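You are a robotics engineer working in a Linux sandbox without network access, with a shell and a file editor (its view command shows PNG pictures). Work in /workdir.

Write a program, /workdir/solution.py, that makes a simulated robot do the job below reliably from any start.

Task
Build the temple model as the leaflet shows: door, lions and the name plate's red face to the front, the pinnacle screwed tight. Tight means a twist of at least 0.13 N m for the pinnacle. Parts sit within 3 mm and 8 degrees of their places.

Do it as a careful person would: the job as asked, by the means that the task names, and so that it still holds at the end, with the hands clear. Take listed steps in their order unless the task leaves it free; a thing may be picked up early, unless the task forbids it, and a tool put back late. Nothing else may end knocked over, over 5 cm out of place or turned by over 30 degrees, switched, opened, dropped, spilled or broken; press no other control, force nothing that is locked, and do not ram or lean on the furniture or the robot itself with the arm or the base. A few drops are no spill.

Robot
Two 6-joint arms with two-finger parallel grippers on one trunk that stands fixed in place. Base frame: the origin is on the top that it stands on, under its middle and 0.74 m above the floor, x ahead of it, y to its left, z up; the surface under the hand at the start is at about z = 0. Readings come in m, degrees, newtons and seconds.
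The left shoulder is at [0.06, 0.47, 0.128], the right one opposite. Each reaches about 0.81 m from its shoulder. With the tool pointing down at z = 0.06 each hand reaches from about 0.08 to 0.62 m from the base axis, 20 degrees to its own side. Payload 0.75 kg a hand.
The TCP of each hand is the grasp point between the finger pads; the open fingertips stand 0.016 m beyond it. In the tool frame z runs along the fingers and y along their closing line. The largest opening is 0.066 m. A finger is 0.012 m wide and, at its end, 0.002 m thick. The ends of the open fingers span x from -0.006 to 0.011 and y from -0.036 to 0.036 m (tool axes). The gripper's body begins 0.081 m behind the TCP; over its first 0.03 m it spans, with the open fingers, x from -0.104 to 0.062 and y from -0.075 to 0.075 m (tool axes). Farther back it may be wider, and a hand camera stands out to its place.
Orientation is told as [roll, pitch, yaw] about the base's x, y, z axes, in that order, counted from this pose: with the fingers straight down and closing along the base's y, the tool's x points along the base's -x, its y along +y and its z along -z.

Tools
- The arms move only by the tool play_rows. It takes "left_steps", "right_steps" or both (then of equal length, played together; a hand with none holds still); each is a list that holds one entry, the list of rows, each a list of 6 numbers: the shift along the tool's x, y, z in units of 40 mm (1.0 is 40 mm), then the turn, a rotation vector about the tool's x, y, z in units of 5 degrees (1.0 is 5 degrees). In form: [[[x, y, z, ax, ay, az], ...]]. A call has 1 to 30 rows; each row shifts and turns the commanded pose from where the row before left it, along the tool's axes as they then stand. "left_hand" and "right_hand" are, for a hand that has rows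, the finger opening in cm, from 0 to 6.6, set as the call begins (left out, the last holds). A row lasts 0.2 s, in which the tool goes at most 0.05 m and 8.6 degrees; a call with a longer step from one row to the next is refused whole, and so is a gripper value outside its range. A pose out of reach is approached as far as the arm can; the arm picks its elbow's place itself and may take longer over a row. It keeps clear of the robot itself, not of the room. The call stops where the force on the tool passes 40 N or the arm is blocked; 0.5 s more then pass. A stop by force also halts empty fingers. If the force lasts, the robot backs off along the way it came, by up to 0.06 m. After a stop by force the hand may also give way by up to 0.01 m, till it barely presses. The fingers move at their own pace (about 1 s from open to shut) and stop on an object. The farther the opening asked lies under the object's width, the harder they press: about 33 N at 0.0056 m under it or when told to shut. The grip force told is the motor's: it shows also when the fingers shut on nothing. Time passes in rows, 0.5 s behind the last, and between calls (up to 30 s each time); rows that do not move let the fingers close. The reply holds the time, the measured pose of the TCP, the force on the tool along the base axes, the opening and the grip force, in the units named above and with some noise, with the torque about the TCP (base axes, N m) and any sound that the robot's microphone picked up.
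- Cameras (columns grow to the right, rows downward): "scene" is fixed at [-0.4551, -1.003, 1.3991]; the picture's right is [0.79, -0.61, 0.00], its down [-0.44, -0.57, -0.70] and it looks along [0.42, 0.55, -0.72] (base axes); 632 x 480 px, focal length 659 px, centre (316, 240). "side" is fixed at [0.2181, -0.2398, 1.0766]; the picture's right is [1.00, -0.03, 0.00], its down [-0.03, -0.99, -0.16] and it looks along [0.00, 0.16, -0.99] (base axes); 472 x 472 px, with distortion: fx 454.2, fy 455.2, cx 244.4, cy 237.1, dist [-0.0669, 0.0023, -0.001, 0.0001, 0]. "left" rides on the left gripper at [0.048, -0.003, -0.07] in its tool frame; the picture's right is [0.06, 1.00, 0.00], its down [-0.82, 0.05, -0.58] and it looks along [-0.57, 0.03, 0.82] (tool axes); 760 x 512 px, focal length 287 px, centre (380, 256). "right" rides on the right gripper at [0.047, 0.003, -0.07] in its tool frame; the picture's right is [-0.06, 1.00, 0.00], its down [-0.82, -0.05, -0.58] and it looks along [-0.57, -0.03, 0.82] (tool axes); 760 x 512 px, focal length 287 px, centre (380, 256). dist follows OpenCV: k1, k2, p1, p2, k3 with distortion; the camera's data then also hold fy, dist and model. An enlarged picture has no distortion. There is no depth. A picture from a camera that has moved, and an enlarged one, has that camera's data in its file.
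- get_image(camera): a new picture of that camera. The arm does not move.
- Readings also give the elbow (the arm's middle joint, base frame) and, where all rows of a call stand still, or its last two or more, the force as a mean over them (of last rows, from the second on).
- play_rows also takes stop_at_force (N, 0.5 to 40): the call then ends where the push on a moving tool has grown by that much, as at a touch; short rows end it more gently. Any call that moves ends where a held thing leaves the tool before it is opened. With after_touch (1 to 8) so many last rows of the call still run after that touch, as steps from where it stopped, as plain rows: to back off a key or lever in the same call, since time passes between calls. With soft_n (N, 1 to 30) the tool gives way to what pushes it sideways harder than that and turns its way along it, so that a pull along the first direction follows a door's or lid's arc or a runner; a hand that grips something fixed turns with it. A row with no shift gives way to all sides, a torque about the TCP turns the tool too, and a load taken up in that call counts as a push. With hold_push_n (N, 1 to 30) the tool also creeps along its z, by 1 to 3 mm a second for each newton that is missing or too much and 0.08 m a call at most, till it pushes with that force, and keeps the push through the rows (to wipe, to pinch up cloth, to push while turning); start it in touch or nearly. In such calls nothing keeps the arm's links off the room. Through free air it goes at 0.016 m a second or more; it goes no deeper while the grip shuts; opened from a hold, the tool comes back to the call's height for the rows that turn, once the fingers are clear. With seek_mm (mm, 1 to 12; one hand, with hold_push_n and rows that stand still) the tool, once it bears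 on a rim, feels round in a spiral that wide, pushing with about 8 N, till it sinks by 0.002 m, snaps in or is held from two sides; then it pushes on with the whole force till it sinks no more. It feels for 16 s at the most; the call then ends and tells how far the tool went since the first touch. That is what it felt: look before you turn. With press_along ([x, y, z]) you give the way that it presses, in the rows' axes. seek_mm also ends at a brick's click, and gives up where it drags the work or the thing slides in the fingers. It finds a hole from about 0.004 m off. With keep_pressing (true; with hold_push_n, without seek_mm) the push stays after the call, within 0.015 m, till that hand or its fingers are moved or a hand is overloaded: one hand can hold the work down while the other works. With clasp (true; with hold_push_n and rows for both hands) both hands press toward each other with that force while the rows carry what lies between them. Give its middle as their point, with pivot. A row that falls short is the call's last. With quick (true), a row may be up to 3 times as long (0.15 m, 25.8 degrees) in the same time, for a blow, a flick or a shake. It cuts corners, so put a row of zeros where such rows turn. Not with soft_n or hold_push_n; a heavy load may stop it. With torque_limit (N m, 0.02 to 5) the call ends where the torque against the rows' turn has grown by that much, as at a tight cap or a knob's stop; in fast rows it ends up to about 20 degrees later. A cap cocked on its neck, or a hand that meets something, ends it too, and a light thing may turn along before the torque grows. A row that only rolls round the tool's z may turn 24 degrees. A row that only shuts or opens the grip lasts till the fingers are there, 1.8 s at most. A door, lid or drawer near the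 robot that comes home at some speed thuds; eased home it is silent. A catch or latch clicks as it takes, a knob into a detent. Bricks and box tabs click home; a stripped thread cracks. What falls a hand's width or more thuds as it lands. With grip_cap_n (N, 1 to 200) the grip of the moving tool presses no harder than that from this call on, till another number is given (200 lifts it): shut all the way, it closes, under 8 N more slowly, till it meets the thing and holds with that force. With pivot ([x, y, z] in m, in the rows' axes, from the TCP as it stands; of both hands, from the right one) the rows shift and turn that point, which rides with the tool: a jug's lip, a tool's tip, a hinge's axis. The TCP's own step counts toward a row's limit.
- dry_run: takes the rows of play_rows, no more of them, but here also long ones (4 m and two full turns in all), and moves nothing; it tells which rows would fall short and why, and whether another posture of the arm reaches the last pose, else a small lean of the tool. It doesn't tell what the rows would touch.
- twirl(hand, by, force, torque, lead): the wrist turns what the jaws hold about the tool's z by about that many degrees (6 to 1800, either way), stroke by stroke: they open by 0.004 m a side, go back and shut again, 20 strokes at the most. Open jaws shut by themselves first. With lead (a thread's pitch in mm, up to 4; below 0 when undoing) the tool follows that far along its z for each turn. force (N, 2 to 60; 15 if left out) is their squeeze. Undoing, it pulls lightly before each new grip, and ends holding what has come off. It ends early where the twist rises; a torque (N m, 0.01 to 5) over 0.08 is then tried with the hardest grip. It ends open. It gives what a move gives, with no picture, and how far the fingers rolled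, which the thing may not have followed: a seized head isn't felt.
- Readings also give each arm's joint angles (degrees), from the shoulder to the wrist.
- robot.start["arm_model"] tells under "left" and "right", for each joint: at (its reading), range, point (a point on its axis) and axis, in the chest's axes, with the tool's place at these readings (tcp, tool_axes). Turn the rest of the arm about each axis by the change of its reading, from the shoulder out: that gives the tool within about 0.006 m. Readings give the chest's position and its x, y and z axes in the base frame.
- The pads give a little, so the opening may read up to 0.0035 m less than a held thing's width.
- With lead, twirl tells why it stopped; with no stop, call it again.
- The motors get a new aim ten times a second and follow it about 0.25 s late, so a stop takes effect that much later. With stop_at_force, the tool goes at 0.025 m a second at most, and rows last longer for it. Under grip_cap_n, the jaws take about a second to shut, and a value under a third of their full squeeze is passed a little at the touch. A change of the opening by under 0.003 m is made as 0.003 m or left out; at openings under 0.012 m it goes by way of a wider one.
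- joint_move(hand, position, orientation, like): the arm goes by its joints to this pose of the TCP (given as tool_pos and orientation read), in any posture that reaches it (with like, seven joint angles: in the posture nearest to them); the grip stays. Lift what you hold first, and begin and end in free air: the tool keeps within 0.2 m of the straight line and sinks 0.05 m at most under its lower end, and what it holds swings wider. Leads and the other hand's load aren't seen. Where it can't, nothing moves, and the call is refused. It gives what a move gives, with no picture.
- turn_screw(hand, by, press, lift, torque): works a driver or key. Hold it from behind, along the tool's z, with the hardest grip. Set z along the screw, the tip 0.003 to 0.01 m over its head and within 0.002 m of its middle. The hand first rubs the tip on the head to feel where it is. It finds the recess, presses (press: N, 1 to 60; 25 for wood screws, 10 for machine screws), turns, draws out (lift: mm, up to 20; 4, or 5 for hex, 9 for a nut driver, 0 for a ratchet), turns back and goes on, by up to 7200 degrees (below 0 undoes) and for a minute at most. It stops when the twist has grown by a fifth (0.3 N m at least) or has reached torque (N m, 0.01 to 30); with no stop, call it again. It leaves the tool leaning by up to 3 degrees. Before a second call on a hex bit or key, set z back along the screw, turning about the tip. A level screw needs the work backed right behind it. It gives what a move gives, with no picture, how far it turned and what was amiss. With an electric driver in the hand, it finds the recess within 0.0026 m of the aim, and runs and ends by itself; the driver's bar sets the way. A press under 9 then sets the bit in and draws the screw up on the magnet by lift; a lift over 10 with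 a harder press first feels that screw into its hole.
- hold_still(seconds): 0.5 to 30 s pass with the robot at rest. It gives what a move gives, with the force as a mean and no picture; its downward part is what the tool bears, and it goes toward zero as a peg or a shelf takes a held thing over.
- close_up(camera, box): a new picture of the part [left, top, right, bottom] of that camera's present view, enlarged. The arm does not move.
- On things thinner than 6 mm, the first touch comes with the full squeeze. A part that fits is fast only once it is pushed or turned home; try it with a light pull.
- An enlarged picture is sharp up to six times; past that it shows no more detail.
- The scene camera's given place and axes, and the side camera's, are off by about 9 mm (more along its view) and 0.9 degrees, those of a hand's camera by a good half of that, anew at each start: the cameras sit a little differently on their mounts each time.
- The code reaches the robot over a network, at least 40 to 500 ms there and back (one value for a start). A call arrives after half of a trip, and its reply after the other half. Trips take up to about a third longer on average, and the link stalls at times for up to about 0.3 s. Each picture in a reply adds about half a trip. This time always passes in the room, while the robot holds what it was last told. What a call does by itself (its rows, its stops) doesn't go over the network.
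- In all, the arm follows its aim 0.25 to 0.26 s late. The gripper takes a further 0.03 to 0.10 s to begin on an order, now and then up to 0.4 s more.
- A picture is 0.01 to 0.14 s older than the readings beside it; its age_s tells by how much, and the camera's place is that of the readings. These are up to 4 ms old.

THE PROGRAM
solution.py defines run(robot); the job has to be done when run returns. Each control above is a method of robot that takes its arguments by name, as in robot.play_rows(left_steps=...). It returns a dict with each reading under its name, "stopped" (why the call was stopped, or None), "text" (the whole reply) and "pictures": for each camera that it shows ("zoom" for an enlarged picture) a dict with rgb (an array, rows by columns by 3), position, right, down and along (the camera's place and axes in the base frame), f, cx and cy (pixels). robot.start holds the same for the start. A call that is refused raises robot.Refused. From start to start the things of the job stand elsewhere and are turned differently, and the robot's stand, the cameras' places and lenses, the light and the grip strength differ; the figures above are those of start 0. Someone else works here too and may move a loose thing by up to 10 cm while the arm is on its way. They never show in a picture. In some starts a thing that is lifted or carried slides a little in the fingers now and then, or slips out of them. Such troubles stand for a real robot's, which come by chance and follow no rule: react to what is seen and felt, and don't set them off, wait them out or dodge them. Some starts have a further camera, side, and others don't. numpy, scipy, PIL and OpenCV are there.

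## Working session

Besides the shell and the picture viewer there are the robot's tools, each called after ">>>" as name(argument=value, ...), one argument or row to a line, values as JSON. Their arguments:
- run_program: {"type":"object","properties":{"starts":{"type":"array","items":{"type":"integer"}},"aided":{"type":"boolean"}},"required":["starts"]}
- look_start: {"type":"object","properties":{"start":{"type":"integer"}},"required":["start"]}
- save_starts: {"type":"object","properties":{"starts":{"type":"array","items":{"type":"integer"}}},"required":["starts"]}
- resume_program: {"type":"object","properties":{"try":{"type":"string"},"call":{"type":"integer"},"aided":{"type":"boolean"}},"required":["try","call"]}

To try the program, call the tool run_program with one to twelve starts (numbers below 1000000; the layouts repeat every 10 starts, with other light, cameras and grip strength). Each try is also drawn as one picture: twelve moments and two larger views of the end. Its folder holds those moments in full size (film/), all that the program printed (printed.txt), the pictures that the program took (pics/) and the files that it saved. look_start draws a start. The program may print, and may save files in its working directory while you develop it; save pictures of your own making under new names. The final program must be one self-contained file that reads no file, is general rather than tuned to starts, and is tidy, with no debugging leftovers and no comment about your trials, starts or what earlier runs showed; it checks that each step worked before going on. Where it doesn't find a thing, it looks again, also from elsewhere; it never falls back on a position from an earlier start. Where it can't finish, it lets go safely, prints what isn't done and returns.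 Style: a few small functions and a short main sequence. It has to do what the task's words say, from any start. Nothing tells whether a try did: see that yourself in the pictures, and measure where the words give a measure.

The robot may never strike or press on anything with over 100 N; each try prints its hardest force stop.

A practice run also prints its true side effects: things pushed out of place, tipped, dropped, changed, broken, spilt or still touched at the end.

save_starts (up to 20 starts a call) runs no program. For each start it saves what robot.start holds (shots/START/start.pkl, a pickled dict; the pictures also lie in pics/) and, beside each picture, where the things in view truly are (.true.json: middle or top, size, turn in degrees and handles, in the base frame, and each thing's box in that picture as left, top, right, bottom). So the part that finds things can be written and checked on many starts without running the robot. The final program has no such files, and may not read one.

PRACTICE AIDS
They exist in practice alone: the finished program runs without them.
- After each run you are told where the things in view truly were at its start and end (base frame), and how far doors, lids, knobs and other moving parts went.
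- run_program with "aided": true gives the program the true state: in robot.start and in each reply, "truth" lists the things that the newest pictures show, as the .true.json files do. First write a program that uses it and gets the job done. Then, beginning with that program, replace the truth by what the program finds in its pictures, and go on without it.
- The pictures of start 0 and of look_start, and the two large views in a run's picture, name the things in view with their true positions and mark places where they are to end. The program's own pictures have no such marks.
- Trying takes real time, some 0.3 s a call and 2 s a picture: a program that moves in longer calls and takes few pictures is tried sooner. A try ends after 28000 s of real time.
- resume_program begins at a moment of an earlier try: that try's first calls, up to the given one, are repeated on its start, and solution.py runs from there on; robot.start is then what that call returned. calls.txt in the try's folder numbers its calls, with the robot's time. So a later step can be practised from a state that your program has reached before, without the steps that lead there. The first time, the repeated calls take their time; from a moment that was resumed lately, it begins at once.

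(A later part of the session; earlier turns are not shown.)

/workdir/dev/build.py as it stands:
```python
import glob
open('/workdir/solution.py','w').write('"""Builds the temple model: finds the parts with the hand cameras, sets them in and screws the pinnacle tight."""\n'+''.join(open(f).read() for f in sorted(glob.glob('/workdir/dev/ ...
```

```bash
cd /workdir/dev && python build.py && cmp ../solution.py old/solution_044.py && echo restored; for s in 240 241 245; do echo == $s; grep -n "STEP\|PROBE\|FREE AIR\|GRIPPED\|Traceback" ../runs/045_start$s/log.txt | cut -d']' -f2 | awk '/unwind/&&!u{u=NR} {a[NR]=$0} /PROBE/{p=NR} END{f=(u?u:p)-8; for(i=f;i<=NR;i++)print a[i]}'; done; grep "UPSET\|RING\|PLAN lotus\|TROUBLE" ../runs/045_start216/log.txt | cut -c1-220
```

```text
restored
== 240
    STEP wind a=-7 tw=0.02 w=22.4 rel=18 top=-11 z=0.249
    STEP wind a=7 tw=-0.01 w=22.4 rel=32 top=-11 z=0.248
    STEP wind a=21 tw=0.03 w=22.1 rel=42 top=-11 z=0.248
    STEP wind a=35 tw=0.12 w=21.5 rel=47 top=-13 z=0.248
    STEP wind a=49 tw=0.21 w=21.4 rel=54 top=-14 z=0.248
    STEP wind a=58 tw=0.24 w=21.4 rel=58 top=-14 z=0.248
    STEP wind a=63 tw=0.29 w=21.4 rel=61 top=-15 z=0.248
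    STEP wind a=68 tw=0.33 w=21.5 rel=63 top=-16 z=0.248
    STEP unwind a=73 tw=-0.06 w=21.5 rel=64 top=-4 z=0.248
    STEP unwind a=59 tw=-0.02 w=21.5 rel=64 top=-2 z=0.248
    STEP unwind a=58 tw=0.02 w=21.5 rel=64 top=-5 z=0.248
 PROBE ON
    STEP probe a=0 tw=-0.02 w=46.6 rel=64 top=-5 z=0.248
    STEP probe a=0 tw=-0.01 w=46.6 rel=64 top=-5 z=0.248
    STEP probe a=-40 tw=-0.03 w=46.6 rel=64 top=-5 z=0.248
 FREE AIR
    STEP probe a=-40 tw=0.03 w=46.6 rel=64 top=-5 z=0.248
    STEP probe a=-37 tw=-0.00 w=46.6 rel=64 top=-5 z=0.248
    STEP probe a=-34 tw=0.01 w=46.6 rel=64 top=-5 z=0.248
    STEP probe a=-31 tw=0.04 w=46.6 rel=64 top=-5 z=0.248
 GRIPPED
    STEP probe a=-28 tw=0.02 w=21.5 rel=64 top=-8 z=0.248
    STEP probe a=-25 tw=0.14 w=21.5 rel=64 top=-11 z=0.248
    STEP probe a=-22 tw=0.16 w=21.5 rel=64 top=-13 z=0.248
    STEP probe a=-19 tw=0.32 w=21.5 rel=64 top=-15 z=0.248
    STEP probe a=-16 tw=0.00 w=45.5 rel=64 top=-9 z=0.248
    STEP probe a=-16 tw=-0.01 w=45.5 rel=64 top=-9 z=0.248
== 241
    STEP wind a=-45 tw=0.06 w=21.5 rel=245 top=-11 z=0.248
    STEP wind a=-32 tw=0.08 w=21.5 rel=260 top=-11 z=0.248
    STEP wind a=-18 tw=0.06 w=21.5 rel=272 top=-11 z=0.248
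    STEP wind a=-5 tw=0.11 w=21.5 rel=283 top=-12 z=0.248
    STEP wind a=9 tw=0.12 w=21.5 rel=291 top=-13 z=0.248
    STEP wind a=18 tw=0.21 w=21.5 rel=297 top=-15 z=0.248
    STEP wind a=26 tw=0.29 w=21.5 rel=302 top=-15 z=0.248
    STEP wind a=31 tw=0.30 w=21.5 rel=305 top=-16 z=0.248
    STEP unwind a=36 tw=-0.03 w=21.5 rel=305 top=2 z=0.249
    STEP unwind a=16 tw=-0.03 w=21.5 rel=305 top=4 z=0.249
    STEP unwind a=14 tw=-0.03 w=21.5 rel=305 top=2 z=0.251
 PROBE ON
    STEP probe a=0 tw=-0.03 w=45.5 rel=306 top=1 z=0.248
    STEP probe a=0 tw=-0.01 w=45.5 rel=306 top=1 z=0.248
    STEP probe a=-40 tw=-0.02 w=45.5 rel=306 top=1 z=0.248
 FREE AIR
    STEP probe a=-40 tw=-0.01 w=45.5 rel=306 top=1 z=0.248
    STEP probe a=-37 tw=0.03 w=45.5 rel=306 top=1 z=0.248
    STEP probe a=-34 tw=0.07 w=45.5 rel=306 top=1 z=0.248
    STEP probe a=-31 tw=-0.01 w=45.5 rel=306 top=1 z=0.248
 GRIPPED
    STEP probe a=-28 tw=0.02 w=21.5 rel=305 top=-6 z=0.248
    STEP probe a=-25 tw=0.03 w=21.5 rel=305 top=-9 z=0.248
    STEP probe a=-22 tw=0.15 w=21.5 rel=306 top=-11 z=0.248
    STEP probe a=-19 tw=0.13 w=21.5 rel=306 top=-13 z=0.248
    STEP probe a=-16 tw=0.22 w=21.5 rel=306 top=-15 z=0.248
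    STEP probe a=-13 tw=0.21 w=21.5 rel=309 top=-15 z=0.248
    STEP probe a=-10 tw=0.28 w=21.5 rel=311 top=-15 z=0.248
    STEP probe a=-7 tw=0.25 w=21.5 rel=313 top=-16 z=0.248
    STEP probe a=-4 tw=0.33 w=21.5 rel=316 top=-16 z=0.248
    STEP probe a=-1 tw=0.02 w=46.5 rel=316 top=-8 z=0.248
    STEP probe a=-1 tw=-0.04 w=46.5 rel=316 top=-8 z=0.248
== 245
    STEP wind a=-48 tw=0.07 w=22.3 rel=297 top=-11 z=0.248
    STEP wind a=-34 tw=0.10 w=22.3 rel=308 top=-12 z=0.248
    STEP wind a=-22 tw=0.10 w=21.7 rel=309 top=-12 z=0.248
    STEP wind a=-11 tw=0.17 w=21.4 rel=314 top=-13 z=0.248
    STEP wind a=-1 tw=0.25 w=21.4 rel=317 top=-14 z=0.248
    STEP wind a=4 tw=0.25 w=21.4 rel=320 top=-15 z=0.248
    STEP wind a=9 tw=0.28 w=21.4 rel=324 top=-15 z=0.248
    STEP wind a=14 tw=0.34 w=21.4 rel=328 top=-16 z=0.248
    STEP unwind a=19 tw=0.00 w=21.4 rel=328 top=5 z=0.25
    STEP unwind a=-4 tw=-0.10 w=21.4 rel=327 top=6 z=0.249
    STEP unwind a=-6 tw=0.04 w=21.4 rel=327 top=4 z=0.248
 PROBE ON
    STEP probe a=0 tw=-0.01 w=46.5 rel=327 top=4 z=0.248
    STEP probe a=0 tw=0.02 w=46.5 rel=327 top=4 z=0.248
    STEP probe a=-40 tw=-0.08 w=46.5 rel=327 top=4 z=0.248
 FREE AIR
    STEP probe a=-40 tw=0.03 w=46.5 rel=327 top=4 z=0.248
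    STEP probe a=-37 tw=0.00 w=46.5 rel=327 top=4 z=0.248
    STEP probe a=-34 tw=-0.01 w=46.5 rel=327 top=4 z=0.248
    STEP probe a=-31 tw=-0.02 w=46.5 rel=327 top=4 z=0.248
 GRIPPED
    STEP probe a=-28 tw=0.01 w=22.6 rel=327 top=1 z=0.248
    STEP probe a=-25 tw=-0.02 w=22.6 rel=328 top=-1 z=0.248
    STEP probe a=-22 tw=-0.01 w=22.6 rel=328 top=-4 z=0.248
    STEP probe a=-19 tw=0.01 w=22.6 rel=328 top=-7 z=0.248
    STEP probe a=-16 tw=0.04 w=22.6 rel=328 top=-10 z=0.248
    STEP probe a=-13 tw=0.08 w=22.6 rel=327 top=-13 z=0.248
    STEP probe a=-10 tw=0.22 w=22.6 rel=329 top=-14 z=0.248
    STEP probe a=-7 tw=0.27 w=22.6 rel=328 top=-15 z=0.248
    STEP probe a=-4 tw=0.15 w=22.6 rel=329 top=-14 z=0.248
    STEP probe a=-1 tw=0.09 w=22.3 rel=329 top=-14 z=0.248
    STEP probe a=2 tw=0.08 w=22.0 rel=329 top=-13 z=0.248
    STEP probe a=5 tw=0.04 w=21.7 rel=329 top=-12 z=0.248
    STEP probe a=8 tw=0.10 w=21.4 rel=329 top=-12 z=0.248
    STEP probe a=11 tw=0.16 w=21.4 rel=329 top=-13 z=0.248
    STEP probe a=14 tw=0.21 w=21.4 rel=330 top=-14 z=0.248
    STEP probe a=17 tw=0.27 w=21.4 rel=331 top=-15 z=0.248
    STEP probe a=20 tw=0.26 w=21.4 rel=334 top=-15 z=0.248
    STEP probe a=23 tw=0.31 w=21.4 rel=335 top=-16 z=0.248
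    STEP probe a=26 tw=0.01 w=46.5 rel=335 top=-9 z=0.248
    STEP probe a=26 tw=0.03 w=46.5 rel=335 top=-9 z=0.248
[120 t=201 r=190] UPSET lotus ring [ 367. -305.   14.] 89.42758545432359
[158 t=271 r=248] UPSET lotus ring [ 361. -306.   12.] 165.5813406084865
[181 t=311 r=283] RING [-0.02 -0.   -1.  ] [ 362.07 -305.77    4.09] [('lotus', [0.365, -0.303, 0.004], -51.0, 180)]
[181 t=311 r=292] PLAN lotus ring [ 362. -306.    8.] right lean 46 (45, array([  95., -275.,    8.])) rock 0 [ 0.  0. -2.] False
[190 t=334 r=308] TROUBLE the lotus ring is not where it was
[216 t=377 r=345] RING [ 0.    0.01 -1.  ] [ 445.72 -302.69    4.05] [('lotus', [0.449, -0.3, 0.004], -52.0, 180)]
[216 t=377 r=346] PLAN lotus ring [ 446. -303.    8.] right lean 45 (45, array([ 354., -299.,   13.])) rock 0 [ 0.  0. -2.] False
[231 t=404 r=369] RING [-0.87  0.5   0.01] [ 350.92 -296.14   13.41] [('lotus', [0.355, -0.291, 0.012], 61.0, 90)]
[231 t=404 r=371] PLAN lotus ring [ 354. -298.   13.] right lean 38 (34, array([ 365., -303.,    4.])) rock 0 [0. 0. 9.] False
[249 t=436 r=396] RING [0. 0. 1.] [ 366.11 -302.83    4.03] [('lotus', [0.37, -0.3, 0.004], 36.0, 0)]
[255 t=443 r=404] RING [0. 0. 1.] [ 366.32 -301.87    4.03] [('lotus', [0.37, -0.3, 0.004], 36.0, 0)]
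```

```bash
cd /workdir && cmp solution.py runs/044_start220/solution.py && echo "same as run 044"; grep -n "#" solution.py | cut -c1-150; grep -n -i "truth\|pickle\|open(\|imwrite\|TODO\|debug\|/workdir" solution.py; grep -n -i '""".*\(trial\|start\|earlier\|run\)' solution.py | cut -c1-170
```

```text
same as run 044
14:# ---------------------------------------------------------------- poses (mm, radians)
76:# ---------------------------------------------------------------- shapes made of convex solids
185:# ---------------------------------------------------------------- the kit (x points to the temple's back)
320:# The turns by which a part may be mistaken; points on a marked front, their colour, and that of the other sides.
329:# ---------------------------------------------------------------- the gripper (in the tool's frame)
353:# ---------------------------------------------------------------- fitting shapes to pictures
527:# ---------------------------------------------------------------- kinematics
606:# ---------------------------------------------------------------- one arm
643:    # -------- calibrated kinematics
687:    # -------- pictures
703:    # -------- motion
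802:# ---------------------------------------------------------------- what stands where
943:# ---------------------------------------------------------------- planning
1178:# ---------------------------------------------------------------- searching pictures for a shape
1317:# ---------------------------------------------------------------- searching for a part that may lie anyhow
1438:# ---------------------------------------------------------------- moving about and looking
1525:# ---------------------------------------------------------------- surveying the table
1730:# ---------------------------------------------------------------- calibrating the arms on the base
1819:# ---------------------------------------------------------------- taking and setting down
2233:# ---------------------------------------------------------------- screwing the pinnacle on
2334:# ---------------------------------------------------------------- the job
1206:    """For each direction of the normal, how much more an edge within so many pixels runs that way than any other."""
```

>>> run_program(
  starts=[350,351,352,353,354,355,356,357,358,359,363,367],
)

```text
start 350: the program ran to its end; ended at 1231 s after 756 calls; force stops 0; side effects: none; picture: runs/046_start350/film.png
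truly, at the start (base frame, m): stair middle [0.176, 0.106, 0.025], turned -74.0 degrees; guardian lion middle [0.292, 0.137, 0.025], turned -24.0 degrees; guardian lion middle [0.174, 0.184, 0.025], turned -53.0 degrees; little stupa middle [0.524, 0.205, 0.025], turned -70.0 degrees; little stupa middle [0.075, 0.014, 0.025], turned 23.0 degrees; name plate middle [0.468, 0.092, 0.02], turned -97.0 degrees; ground storey middle [0.381, 0.11, 0.041], turned -17.0 degrees; large roof middle [0.182, -0.268, 0.015], turned -105.0 degrees; middle storey middle [0.304, 0.198, 0.03], turned -52.0 degrees; middle roof middle [0.403, -0.248, 0.013], turned -85.0 degrees; top storey middle [0.109, -0.064, 0.032], turned 96.0 degrees; small roof middle [0.365, -0.426, 0.013], turned 147.0 degrees; lotus ring middle [0.442, -0.16, 0.004], turned 136.0 degrees; pinnacle middle [0.264, -0.385, 0.02], turned -120.0 degrees; temple base middle [0.279, -0.05, 0.033], turned -90.0 degrees; slotted block middle [0.468, 0.092, 0.007], turned -97.0 degrees
truly, at the end (base frame, m): stair middle [0.25, -0.051, 0.037], turned -90.0 degrees; guardian lion middle [0.215, -0.013, 0.037], turned -90.0 degrees; guardian lion middle [0.215, -0.091, 0.037], turned -90.0 degrees; little stupa middle [0.215, -0.135, 0.037], turned -180.0 degrees; little stupa middle [0.214, 0.031, 0.037], turned 90.0 degrees; name plate middle [0.179, -0.053, 0.024], turned -90.0 degrees; ground storey middle [0.316, -0.052, 0.095], turned -92.0 degrees; large roof middle [0.316, -0.051, 0.111], turned 177.0 degrees; middle storey middle [0.316, -0.052, 0.155], turned 87.0 degrees; middle roof middle [0.316, -0.052, 0.16], turned 176.0 degrees; top storey middle [0.316, -0.052, 0.205], turned 1.0 degrees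; small roof middle [0.316, -0.052, 0.207], turned -179.0 degrees; lotus ring middle [0.316, -0.053, 0.224], turned 98.0 degrees; pinnacle middle [0.316, -0.052, 0.248], turned -174.0 degrees; hand bell middle [0.61, -0.62, 0.068], turned -125.0 degrees; timber offcut middle [0.61, 0.53, 0.018], turned -55.0 degrees
The temple is built.

start 351: the program ran to its end; ended at 1308 s after 792 calls; force stops 0; side effects: none; picture: runs/046_start351/film.png
truly, at the start (base frame, m): stair middle [0.326, 0.087, 0.025], turned -86.0 degrees; guardian lion middle [0.151, 0.063, 0.025], turned -149.0 degrees; guardian lion middle [0.256, 0.079, 0.025], turned -114.0 degrees; little stupa middle [0.479, 0.178, 0.025], turned -60.0 degrees; little stupa middle [0.491, 0.004, 0.025], turned -11.0 degrees; name plate middle [0.396, 0.136, 0.02], turned -107.0 degrees; ground storey middle [0.144, -0.125, 0.041], turned -5.0 degrees; large roof middle [0.254, -0.353, 0.015], turned 176.0 degrees; middle storey middle [0.403, 0.26, 0.03], turned 112.0 degrees; middle roof middle [0.391, -0.355, 0.013], turned -88.0 degrees; top storey middle [0.413, 0.048, 0.032], turned -62.0 degrees; small roof middle [0.553, -0.526, 0.013], turned 123.0 degrees; lotus ring middle [0.354, -0.47, 0.004], turned 103.0 degrees; pinnacle middle [0.303, -0.506, 0.009], turned 116.0 degrees; temple base middle [0.328, -0.15, 0.033], turned -90.0 degrees; leaflet middle [0.619, -0.23, 0.133], turned -90.0 degrees
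truly, at the end (base frame, m): stair middle [0.299, -0.151, 0.037], turned -90.0 degrees; guardian lion middle [0.264, -0.189, 0.037], turned -90.0 degrees; guardian lion middle [0.264, -0.111, 0.037], turned -90.0 degrees; little stupa middle [0.264, -0.233, 0.037], turned 0.0 degrees; little stupa middle [0.264, -0.068, 0.037], turned -90.0 degrees; name plate middle [0.228, -0.15, 0.024], turned -90.0 degrees; ground storey middle [0.365, -0.151, 0.095], turned -92.0 degrees; large roof middle [0.365, -0.15, 0.111], turned 87.0 degrees; middle storey middle [0.365, -0.151, 0.155], turned 91.0 degrees; middle roof middle [0.366, -0.15, 0.16], turned -90.0 degrees; top storey middle [0.365, -0.151, 0.205], turned 4.0 degrees; small roof middle [0.365, -0.151, 0.207], turned -180.0 degrees; lotus ring middle [0.365, -0.151, 0.224], turned 101.0 degrees; pinnacle middle [0.365, -0.151, 0.248], turned -32.0 degrees; timber offcut middle [0.66, 0.43, 0.018], turned -55.0 degrees
The temple is built.

start 352: the program ran to its end; ended at 1270 s after 752 calls; force stops 0; side effects: none; picture: runs/046_start352/film.png
truly, at the start (base frame, m): stair middle [0.368, 0.041, 0.025], turned -83.0 degrees; guardian lion middle [0.171, 0.042, 0.025], turned -90.0 degrees; guardian lion middle [0.256, 0.142, 0.025], turned -122.0 degrees; little stupa middle [0.453, 0.117, 0.025], turned 179.0 degrees; little stupa middle [0.614, 0.089, 0.025], turned 4.0 degrees; name plate middle [0.519, 0.08, 0.02], turned -66.0 degrees; ground storey middle [0.061, -0.1, 0.041], turned -81.0 degrees; large roof middle [0.272, -0.354, 0.015], turned -88.0 degrees; middle storey middle [0.343, 0.196, 0.03], turned -107.0 degrees; middle roof middle [0.442, -0.325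, 0.013], turned -91.0 degrees; top storey middle [0.061, 0.097, 0.032], turned -26.0 degrees; small roof middle [0.441, -0.46, 0.013], turned -45.0 degrees; lotus ring middle [0.088, -0.212, 0.004], turned 40.0 degrees; pinnacle middle [0.332, -0.512, 0.008], turned 55.0 degrees; temple base middle [0.328, -0.15, 0.033], turned -90.0 degrees; slotted block middle [0.519, 0.08, 0.007], turned -66.0 degrees
truly, at the end (base frame, m): stair middle [0.299, -0.15, 0.037], turned -90.0 degrees; guardian lion middle [0.264, -0.11, 0.037], turned -90.0 degrees; guardian lion middle [0.264, -0.188, 0.037], turned -90.0 degrees; little stupa middle [0.264, -0.067, 0.037], turned -90.0 degrees; little stupa middle [0.263, -0.233, 0.037], turned 0.0 degrees; name plate middle [0.226, -0.15, 0.024], turned -90.0 degrees; ground storey middle [0.365, -0.15, 0.095], turned -93.0 degrees; large roof middle [0.365, -0.15, 0.111], turned -93.0 degrees; middle storey middle [0.365, -0.15, 0.155], turned -179.0 degrees; middle roof middle [0.365, -0.15, 0.16], turned -91.0 degrees; top storey middle [0.365, -0.15, 0.205], turned -89.0 degrees; small roof middle [0.365, -0.15, 0.207], turned -94.0 degrees; lotus ring middle [0.365, -0.15, 0.224], turned 26.0 degrees; pinnacle middle [0.365, -0.15, 0.248], turned -176.0 degrees; timber offcut middle [0.66, 0.43, 0.018], turned -55.0 degrees
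The temple is built.

start 353: the program ran to its end; ended at 1529 s after 901 calls; force stops 0; side effects: none; picture: runs/046_start353/film.png
truly, at the start (base frame, m): stair middle [0.126, -0.061, 0.025], turned -69.0 degrees; guardian lion middle [0.142, 0.003, 0.025], turned 26.0 degrees; guardian lion middle [0.221, 0.185, 0.025], turned 166.0 degrees; little stupa middle [0.534, 0.113, 0.025], turned -129.0 degrees; little stupa middle [0.504, 0.243, 0.025], turned -139.0 degrees; name plate middle [0.596, -0.007, 0.02], turned -77.0 degrees; ground storey middle [0.337, 0.035, 0.041], turned -95.0 degrees; large roof middle [0.28, -0.368, 0.015], turned -88.0 degrees; middle storey middle [0.237, 0.099, 0.03], turned -99.0 degrees; middle roof middle [0.442, -0.349, 0.013], turned -150.0 degrees; top storey middle [0.404, 0.085, 0.032], turned 112.0 degrees; small roof middle [0.462, -0.542, 0.013], turned -161.0 degrees; lotus ring middle [0.198, -0.461, 0.004], turned 92.0 degrees; pinnacle middle [0.126, -0.342, 0.02], turned -92.0 degrees; temple base middle [0.328, -0.15, 0.033], turned -90.0 degrees; leaflet middle [0.64, -0.285, 0.133], turned -92.0 degrees
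truly, at the end (base frame, m): stair middle [0.299, -0.15, 0.037], turned -90.0 degrees; guardian lion middle [0.264, -0.11, 0.037], turned -90.0 degrees; guardian lion middle [0.264, -0.188, 0.037], turned -90.0 degrees; little stupa middle [0.264, -0.067, 0.037], turned 179.0 degrees; little stupa middle [0.264, -0.233, 0.037], turned -90.0 degrees; name plate middle [0.228, -0.149, 0.024], turned -90.0 degrees; ground storey middle [0.365, -0.15, 0.095], turned -93.0 degrees; large roof middle [0.364, -0.15, 0.111], turned -93.0 degrees; middle storey middle [0.365, -0.15, 0.155], turned 89.0 degrees; middle roof middle [0.365, -0.15, 0.16], turned 177.0 degrees; top storey middle [0.365, -0.15, 0.205], turned 91.0 degrees; small roof middle [0.365, -0.15, 0.207], turned -180.0 degrees; lotus ring middle [0.364, -0.15, 0.224], turned 9.0 degrees; pinnacle middle [0.365, -0.15, 0.248], turned -28.0 degrees; timber offcut middle [0.66, 0.43, 0.018], turned -55.0 degrees
the small roof slipped out of the fingers
the lotus ring slipped out of the fingers
The temple is built.

start 354: the program ran to its end; ended at 1444 s after 901 calls; force stops 0; side effects: none; picture: runs/046_start354/film.png
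truly, at the start (base frame, m): stair middle [0.148, -0.046, 0.025], turned -118.0 degrees; guardian lion middle [0.353, 0.061, 0.025], turned -36.0 degrees; guardian lion middle [0.28, 0.138, 0.025], turned -110.0 degrees; little stupa middle [0.138, -0.169, 0.025], turned -134.0 degrees; little stupa middle [0.328, 0.177, 0.025], turned -75.0 degrees; name plate middle [0.524, 0.032, 0.02], turned -119.0 degrees; ground storey middle [0.407, 0.217, 0.041], turned -39.0 degrees; large roof middle [0.234, -0.364, 0.015], turned -96.0 degrees; middle storey middle [0.519, 0.141, 0.03], turned 123.0 degrees; middle roof middle [0.351, -0.599, 0.013], turned -96.0 degrees; top storey middle [0.232, 0.076, 0.032], turned -94.0 degrees; small roof middle [0.389, -0.358, 0.013], turned -15.0 degrees; lotus ring middle [0.465, -0.509, 0.004], turned -70.0 degrees; pinnacle middle [0.188, -0.509, 0.02], turned -123.0 degrees; timber offcut middle [0.66, 0.43, 0.018], turned -55.0 degrees; temple base middle [0.328, -0.15, 0.033], turned -90.0 degrees
truly, at the end (base frame, m): stair middle [0.298, -0.15, 0.037], turned -90.0 degrees; guardian lion middle [0.264, -0.112, 0.037], turned -90.0 degrees; guardian lion middle [0.264, -0.189, 0.037], turned -90.0 degrees; little stupa middle [0.264, -0.067, 0.037], turned -90.0 degrees; little stupa middle [0.264, -0.233, 0.037], turned 0.0 degrees; name plate middle [0.228, -0.149, 0.024], turned -89.0 degrees; ground storey middle [0.364, -0.15, 0.095], turned -90.0 degrees; large roof middle [0.364, -0.15, 0.111], turned 179.0 degrees; middle storey middle [0.364, -0.15, 0.155], turned 93.0 degrees; middle roof middle [0.365, -0.15, 0.16], turned 92.0 degrees; top storey middle [0.364, -0.15, 0.205], turned -175.0 degrees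; small roof middle [0.364, -0.15, 0.207], turned -90.0 degrees; lotus ring middle [0.363, -0.15, 0.224], turned -72.0 degrees; pinnacle middle [0.364, -0.15, 0.248], turned 31.0 degrees; timber offcut middle [0.66, 0.43, 0.018], turned -55.0 degrees
The temple is built.

start 355: the program ran to its end; ended at 1506 s after 911 calls; force stops 0; side effects: none; picture: runs/046_start355/film.png
truly, at the start (base frame, m): stair middle [0.139, -0.007, 0.025], turned -93.0 degrees; guardian lion middle [0.138, 0.105, 0.025], turned -85.0 degrees; guardian lion middle [0.331, 0.23, 0.025], turned 57.0 degrees; little stupa middle [0.153, -0.093, 0.025], turned 138.0 degrees; little stupa middle [0.253, 0.152, 0.025], turned 111.0 degrees; name plate middle [0.483, 0.122, 0.02], turned -73.0 degrees; ground storey middle [0.472, 0.238, 0.041], turned 139.0 degrees; large roof middle [0.28, -0.251, 0.015], turned -92.0 degrees; middle storey middle [0.408, 0.141, 0.03], turned 29.0 degrees; middle roof middle [0.425, -0.26, 0.013], turned -75.0 degrees; top storey middle [0.255, 0.247, 0.032], turned -140.0 degrees; small roof middle [0.143, -0.242, 0.013], turned -80.0 degrees; lotus ring middle [0.446, -0.441, 0.004], turned 106.0 degrees; pinnacle middle [0.146, -0.372, 0.02], turned -93.0 degrees; temple base middle [0.328, -0.05, 0.033], turned -90.0 degrees; slotted block middle [0.483, 0.122, 0.007], turned -73.0 degrees
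truly, at the end (base frame, m): stair middle [0.298, -0.05, 0.037], turned -90.0 degrees; guardian lion middle [0.264, -0.012, 0.037], turned -90.0 degrees; guardian lion middle [0.265, -0.09, 0.037], turned -90.0 degrees; little stupa middle [0.264, -0.134, 0.037], turned 180.0 degrees; little stupa middle [0.264, 0.033, 0.037], turned 180.0 degrees; name plate middle [0.228, -0.05, 0.024], turned -90.0 degrees; ground storey middle [0.365, -0.05, 0.095], turned -93.0 degrees; large roof middle [0.365, -0.05, 0.111], turned 177.0 degrees; middle storey middle [0.365, -0.05, 0.155], turned 88.0 degrees; middle roof middle [0.365, -0.05, 0.16], turned -93.0 degrees; top storey middle [0.365, -0.05, 0.205], turned -90.0 degrees; small roof middle [0.366, -0.05, 0.207], turned 0.0 degrees; lotus ring middle [0.364, -0.05, 0.224], turned 164.0 degrees; pinnacle middle [0.365, -0.05, 0.248], turned 51.0 degrees; timber offcut middle [0.66, 0.53, 0.018], turned -55.0 degrees; hand bell middle [0.66, -0.62, 0.068], turned -125.0 degrees
the middle storey has slid in the fingers
the top storey has slid in the fingers
The temple is built.

start 356: the program ran to its end; ended at 1313 s after 786 calls; force stops 0; side effects: none; picture: runs/046_start356/film.png
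truly, at the start (base frame, m): stair middle [0.244, 0.015, 0.025], turned -89.0 degrees; guardian lion middle [0.361, 0.044, 0.025], turned -78.0 degrees; guardian lion middle [0.133, 0.073, 0.025], turned -130.0 degrees; little stupa middle [0.525, 0.209, 0.025], turned 100.0 degrees; little stupa middle [0.484, -0.052, 0.025], turned -101.0 degrees; name plate middle [0.526, 0.046, 0.02], turned -88.0 degrees; ground storey middle [0.497, 0.14, 0.041], turned -26.0 degrees; large roof middle [0.247, -0.372, 0.015], turned 92.0 degrees; middle storey middle [0.309, 0.207, 0.03], turned 164.0 degrees; middle roof middle [0.407, -0.398, 0.013], turned -153.0 degrees; top storey middle [0.162, -0.099, 0.032], turned -120.0 degrees; small roof middle [0.294, -0.572, 0.013], turned -6.0 degrees; lotus ring middle [0.45, -0.514, 0.004], turned 35.0 degrees; pinnacle middle [0.204, -0.485, 0.02], turned -124.0 degrees; slotted block middle [0.526, 0.046, 0.007], turned -88.0 degrees; temple base middle [0.328, -0.15, 0.033], turned -90.0 degrees
truly, at the end (base frame, m): stair middle [0.299, -0.15, 0.037], turned -90.0 degrees; guardian lion middle [0.264, -0.11, 0.037], turned -91.0 degrees; guardian lion middle [0.264, -0.188, 0.037], turned -90.0 degrees; little stupa middle [0.264, -0.233, 0.037], turned -180.0 degrees; little stupa middle [0.264, -0.067, 0.037], turned 90.0 degrees; name plate middle [0.228, -0.149, 0.024], turned -90.0 degrees; ground storey middle [0.365, -0.15, 0.095], turned -93.0 degrees; large roof middle [0.365, -0.15, 0.111], turned 177.0 degrees; middle storey middle [0.365, -0.15, 0.155], turned 88.0 degrees; middle roof middle [0.365, -0.15, 0.16], turned 177.0 degrees; top storey middle [0.365, -0.15, 0.205], turned 179.0 degrees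; small roof middle [0.365, -0.15, 0.207], turned -90.0 degrees; lotus ring middle [0.365, -0.149, 0.224], turned 39.0 degrees; pinnacle middle [0.365, -0.15, 0.248], turned 143.0 degrees
the large roof slipped out of the fingers
The temple is built.

start 357: the program ran to its end; ended at 1427 s after 788 calls; force stops 0; side effects: none; picture: runs/046_start357/film.png
truly, at the start (base frame, m): stair middle [0.257, 0.095, 0.025], turned -92.0 degrees; guardian lion middle [0.135, 0.075, 0.025], turned -103.0 degrees; guardian lion middle [0.347, 0.123, 0.025], turned -27.0 degrees; little stupa middle [0.416, 0.134, 0.025], turned 113.0 degrees; little stupa middle [0.298, 0.165, 0.025], turned 174.0 degrees; name plate middle [0.524, 0.177, 0.02], turned -94.0 degrees; ground storey middle [0.65, 0.172, 0.041], turned -15.0 degrees; large roof middle [0.05, -0.191, 0.015], turned 20.0 degrees; middle storey middle [0.06, 0.143, 0.03], turned -18.0 degrees; middle roof middle [0.271, -0.263, 0.013], turned 54.0 degrees; top storey middle [0.424, 0.257, 0.032], turned -108.0 degrees; small roof middle [0.404, -0.433, 0.013], turned 29.0 degrees; lotus ring middle [0.221, -0.431, 0.004], turned 125.0 degrees; pinnacle middle [0.274, -0.417, 0.02], turned -102.0 degrees; temple base middle [0.328, -0.05, 0.033], turned -90.0 degrees; slotted block middle [0.524, 0.177, 0.007], turned -94.0 degrees
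truly, at the end (base frame, m): stair middle [0.299, -0.05, 0.037], turned -90.0 degrees; guardian lion middle [0.265, -0.012, 0.037], turned -90.0 degrees; guardian lion middle [0.265, -0.09, 0.037], turned -90.0 degrees; little stupa middle [0.264, -0.133, 0.037], turned 0.0 degrees; little stupa middle [0.264, 0.033, 0.037], turned 180.0 degrees; name plate middle [0.228, -0.051, 0.024], turned -91.0 degrees; ground storey middle [0.365, -0.05, 0.095], turned -93.0 degrees; large roof middle [0.365, -0.051, 0.111], turned -93.0 degrees; middle storey middle [0.365, -0.05, 0.155], turned -1.0 degrees; middle roof middle [0.364, -0.051, 0.16], turned -1.0 degrees; top storey middle [0.365, -0.05, 0.205], turned -88.0 degrees; small roof middle [0.365, -0.05, 0.207], turned -180.0 degrees; lotus ring middle [0.364, -0.05, 0.224], turned -31.0 degrees; pinnacle middle [0.365, -0.05, 0.248], turned -116.0 degrees; hand bell middle [0.66, -0.62, 0.068], turned -125.0 degrees; timber offcut middle [0.66, 0.53, 0.018], turned -55.0 degrees
The temple is built.

start 358: the program ran to its end; ended at 1353 s after 757 calls; force stops 0; side effects: none; picture: runs/046_start358/film.png
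truly, at the start (base frame, m): stair middle [0.108, -0.09, 0.025], turned -71.0 degrees; guardian lion middle [0.186, 0.072, 0.025], turned -32.0 degrees; guardian lion middle [0.221, 0.186, 0.025], turned -140.0 degrees; little stupa middle [0.487, -0.101, 0.025], turned 125.0 degrees; little stupa middle [0.44, 0.13, 0.025], turned 36.0 degrees; name plate middle [0.405, 0.022, 0.02], turned -94.0 degrees; ground storey middle [0.325, 0.065, 0.041], turned -73.0 degrees; large roof middle [0.248, -0.341, 0.015], turned -87.0 degrees; middle storey middle [0.377, 0.163, 0.03], turned -128.0 degrees; middle roof middle [0.45, -0.34, 0.013], turned -95.0 degrees; top storey middle [0.142, -0.008, 0.032], turned -54.0 degrees; small roof middle [0.428, -0.5, 0.013], turned 22.0 degrees; lotus ring middle [0.2, -0.472, 0.004], turned -95.0 degrees; pinnacle middle [0.338, -0.487, 0.02], turned -67.0 degrees; timber offcut middle [0.66, 0.43, 0.018], turned -55.0 degrees; temple base middle [0.328, -0.15, 0.033], turned -90.0 degrees
truly, at the end (base frame, m): stair middle [0.299, -0.15, 0.037], turned -90.0 degrees; guardian lion middle [0.265, -0.11, 0.037], turned -90.0 degrees; guardian lion middle [0.264, -0.188, 0.037], turned -90.0 degrees; little stupa middle [0.265, -0.066, 0.037], turned 0.0 degrees; little stupa middle [0.264, -0.233, 0.037], turned 90.0 degrees; name plate middle [0.228, -0.151, 0.024], turned -90.0 degrees; ground storey middle [0.365, -0.15, 0.095], turned -93.0 degrees; large roof middle [0.365, -0.15, 0.111], turned -93.0 degrees; middle storey middle [0.365, -0.15, 0.155], turned -180.0 degrees; middle roof middle [0.365, -0.15, 0.16], turned 179.0 degrees; top storey middle [0.365, -0.15, 0.205], turned -88.0 degrees; small roof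 middle [0.365, -0.15, 0.207], turned 1.0 degrees; lotus ring middle [0.365, -0.151, 0.224], turned -151.0 degrees; pinnacle middle [0.365, -0.15, 0.248], turned -171.0 degrees
The temple is built.

start 359: the program ran to its end; ended at 1352 s after 828 calls; force stops 0; side effects: none; picture: runs/046_start359/film.png
truly, at the start (base frame, m): stair middle [0.279, 0.114, 0.025], turned -77.0 degrees; guardian lion middle [0.278, 0.171, 0.025], turned -51.0 degrees; guardian lion middle [0.164, 0.234, 0.025], turned -110.0 degrees; little stupa middle [0.396, 0.166, 0.025], turned -45.0 degrees; little stupa middle [0.49, 0.079, 0.025], turned -26.0 degrees; name plate middle [0.505, 0.168, 0.02], turned -100.0 degrees; ground storey middle [0.404, 0.236, 0.041], turned 159.0 degrees; large roof middle [0.272, -0.257, 0.015], turned -96.0 degrees; middle storey middle [0.126, 0.039, 0.03], turned 100.0 degrees; middle roof middle [0.432, -0.282, 0.013], turned -126.0 degrees; top storey middle [0.144, 0.157, 0.032], turned -144.0 degrees; small roof middle [0.342, -0.422, 0.013], turned -31.0 degrees; lotus ring middle [0.125, -0.336, 0.004], turned -61.0 degrees; pinnacle middle [0.232, -0.382, 0.008], turned -152.0 degrees; temple base middle [0.328, -0.05, 0.033], turned -90.0 degrees; slotted block middle [0.505, 0.168, 0.007], turned -100.0 degrees
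truly, at the end (base frame, m): stair middle [0.299, -0.051, 0.037], turned -90.0 degrees; guardian lion middle [0.265, -0.012, 0.037], turned -90.0 degrees; guardian lion middle [0.265, -0.09, 0.037], turned -90.0 degrees; little stupa middle [0.264, 0.032, 0.037], turned 180.0 degrees; little stupa middle [0.264, -0.134, 0.037], turned 0.0 degrees; name plate middle [0.228, -0.049, 0.024], turned -90.0 degrees; ground storey middle [0.365, -0.05, 0.095], turned -93.0 degrees; large roof middle [0.366, -0.05, 0.111], turned 87.0 degrees; middle storey middle [0.365, -0.05, 0.155], turned -93.0 degrees; middle roof middle [0.365, -0.05, 0.16], turned -3.0 degrees; top storey middle [0.365, -0.05, 0.205], turned 90.0 degrees; small roof middle [0.365, -0.05, 0.207], turned 0.0 degrees; lotus ring middle [0.364, -0.05, 0.224], turned 75.0 degrees; pinnacle middle [0.365, -0.05, 0.248], turned -115.0 degrees; timber offcut middle [0.66, 0.53, 0.018], turned -55.0 degrees; hand bell middle [0.66, -0.62, 0.068], turned -125.0 degrees
The temple is built.

start 363: the program ran to its end; ended at 1300 s after 793 calls; force stops 0; side effects: none; picture: runs/046_start363/film.png
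truly, at the start (base frame, m): stair middle [0.126, -0.061, 0.025], turned -69.0 degrees; guardian lion middle [0.142, 0.003, 0.025], turned 26.0 degrees; guardian lion middle [0.221, 0.185, 0.025], turned 166.0 degrees; little stupa middle [0.534, 0.113, 0.025], turned -129.0 degrees; little stupa middle [0.504, 0.243, 0.025], turned -139.0 degrees; name plate middle [0.596, -0.007, 0.02], turned -77.0 degrees; ground storey middle [0.337, 0.035, 0.041], turned -95.0 degrees; large roof middle [0.28, -0.368, 0.015], turned -88.0 degrees; middle storey middle [0.237, 0.099, 0.03], turned -99.0 degrees; middle roof middle [0.442, -0.349, 0.013], turned -150.0 degrees; top storey middle [0.404, 0.085, 0.032], turned 112.0 degrees; small roof middle [0.462, -0.542, 0.013], turned -161.0 degrees; lotus ring middle [0.198, -0.461, 0.004], turned 92.0 degrees; pinnacle middle [0.126, -0.342, 0.02], turned -92.0 degrees; timber offcut middle [0.66, 0.43, 0.018], turned -55.0 degrees; temple base middle [0.328, -0.15, 0.033], turned -90.0 degrees
truly, at the end (base frame, m): stair middle [0.299, -0.15, 0.037], turned -90.0 degrees; guardian lion middle [0.264, -0.11, 0.037], turned -90.0 degrees; guardian lion middle [0.264, -0.189, 0.037], turned -90.0 degrees; little stupa middle [0.265, -0.068, 0.037], turned 180.0 degrees; little stupa middle [0.264, -0.233, 0.037], turned -90.0 degrees; name plate middle [0.228, -0.15, 0.024], turned -90.0 degrees; ground storey middle [0.365, -0.15, 0.095], turned -91.0 degrees; large roof middle [0.365, -0.15, 0.111], turned -92.0 degrees; middle storey middle [0.366, -0.15, 0.155], turned 90.0 degrees; middle roof middle [0.366, -0.15, 0.16], turned 180.0 degrees; top storey middle [0.366, -0.15, 0.205], turned 92.0 degrees;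 small roof middle [0.366, -0.15, 0.207], turned -180.0 degrees; lotus ring middle [0.365, -0.151, 0.224], turned -94.0 degrees; pinnacle middle [0.366, -0.15, 0.248], turned -9.0 degrees; timber offcut middle [0.66, 0.43, 0.018], turned -55.0 degrees
The temple is built.

start 367: the program ran to its end; ended at 1594 s after 863 calls; force stops 0; side effects: none; picture: runs/046_start367/film.png
truly, at the start (base frame, m): stair middle [0.257, 0.095, 0.025], turned -92.0 degrees; guardian lion middle [0.135, 0.075, 0.025], turned -103.0 degrees; guardian lion middle [0.347, 0.123, 0.025], turned -27.0 degrees; little stupa middle [0.416, 0.134, 0.025], turned 113.0 degrees; little stupa middle [0.298, 0.165, 0.025], turned 174.0 degrees; name plate middle [0.524, 0.177, 0.02], turned -94.0 degrees; ground storey middle [0.65, 0.172, 0.041], turned -15.0 degrees; large roof middle [0.05, -0.191, 0.015], turned 20.0 degrees; middle storey middle [0.06, 0.143, 0.03], turned -18.0 degrees; middle roof middle [0.271, -0.263, 0.013], turned 54.0 degrees; top storey middle [0.424, 0.257, 0.032], turned -108.0 degrees; small roof middle [0.404, -0.433, 0.013], turned 29.0 degrees; lotus ring middle [0.221, -0.431, 0.004], turned 125.0 degrees; pinnacle middle [0.274, -0.417, 0.02], turned -102.0 degrees; temple base middle [0.328, -0.05, 0.033], turned -90.0 degrees; slotted block middle [0.524, 0.177, 0.007], turned -94.0 degrees
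truly, at the end (base frame, m): stair middle [0.299, -0.051, 0.037], turned -90.0 degrees; guardian lion middle [0.265, -0.012, 0.037], turned -90.0 degrees; guardian lion middle [0.264, -0.09, 0.037], turned -90.0 degrees; little stupa middle [0.264, -0.133, 0.037], turned 0.0 degrees; little stupa middle [0.264, 0.032, 0.037], turned -180.0 degrees; name plate middle [0.229, -0.051, 0.024], turned -90.0 degrees; ground storey middle [0.366, -0.05, 0.095], turned -90.0 degrees; large roof middle [0.365, -0.05, 0.111], turned 180.0 degrees; middle storey middle [0.366, -0.05, 0.155], turned 3.0 degrees; middle roof middle [0.365, -0.05, 0.16], turned -177.0 degrees; top storey middle [0.366, -0.05, 0.205], turned 96.0 degrees; small roof middle [0.366, -0.05, 0.207], turned -180.0 degrees; lotus ring middle [0.366, -0.049, 0.224], turned -95.0 degrees; pinnacle middle [0.366, -0.05, 0.248], turned 88.0 degrees; hand bell middle [0.66, -0.62, 0.068], turned -125.0 degrees; timber offcut middle [0.66, 0.53, 0.018], turned -55.0 degrees
the large roof slipped out of the fingers
The temple is built.
```

View /workdir/runs/046_start353/film.png

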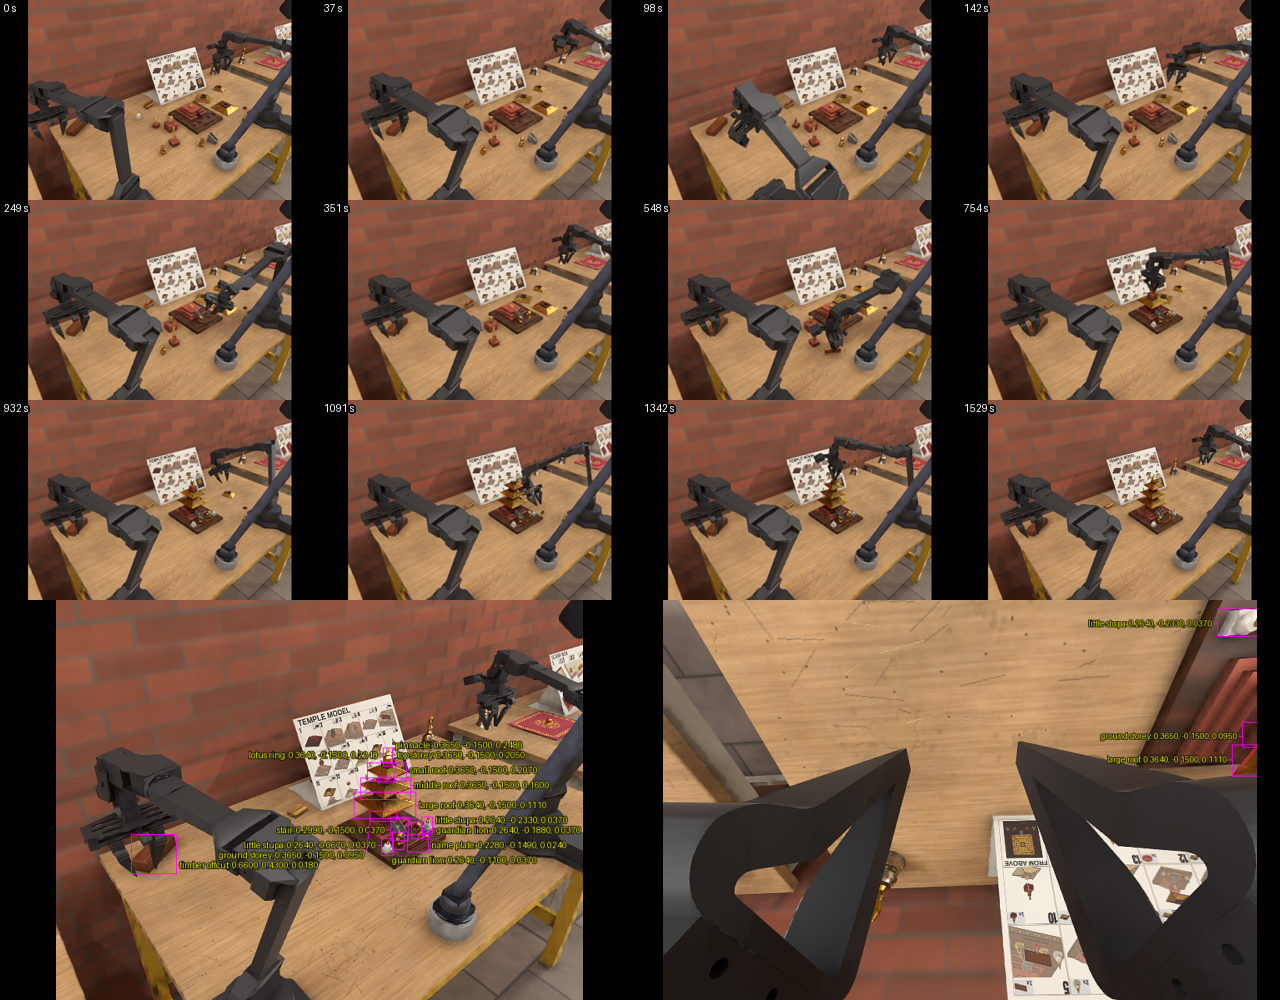

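```bash
cd /workdir && cmp solution.py runs/046_start353/solution.py && echo "final file = tested file"; grep -H -v "temple is built" runs/044_*/printed.txt runs/046_*/printed.txt; grep -l "temple is built" runs/044_*/printed.txt runs/046_*/printed.txt | wc -l
```

```text
final file = tested file
runs/044_start224/printed.txt:the ground storey has slid in the fingers
runs/044_start228/printed.txt:the lion slipped out of the fingers
runs/044_start228/printed.txt:the ground storey has slid in the fingers
runs/044_start229/printed.txt:the large roof slipped out of the fingers
runs/044_start235/printed.txt:the pinnacle is not where it was
runs/046_start353/printed.txt:the small roof slipped out of the fingers
runs/046_start353/printed.txt:the lotus ring slipped out of the fingers
runs/046_start355/printed.txt:the middle storey has slid in the fingers
runs/046_start355/printed.txt:the top storey has slid in the fingers
runs/046_start356/printed.txt:the large roof slipped out of the fingers
runs/046_start367/printed.txt:the large roof slipped out of the fingers
24
```

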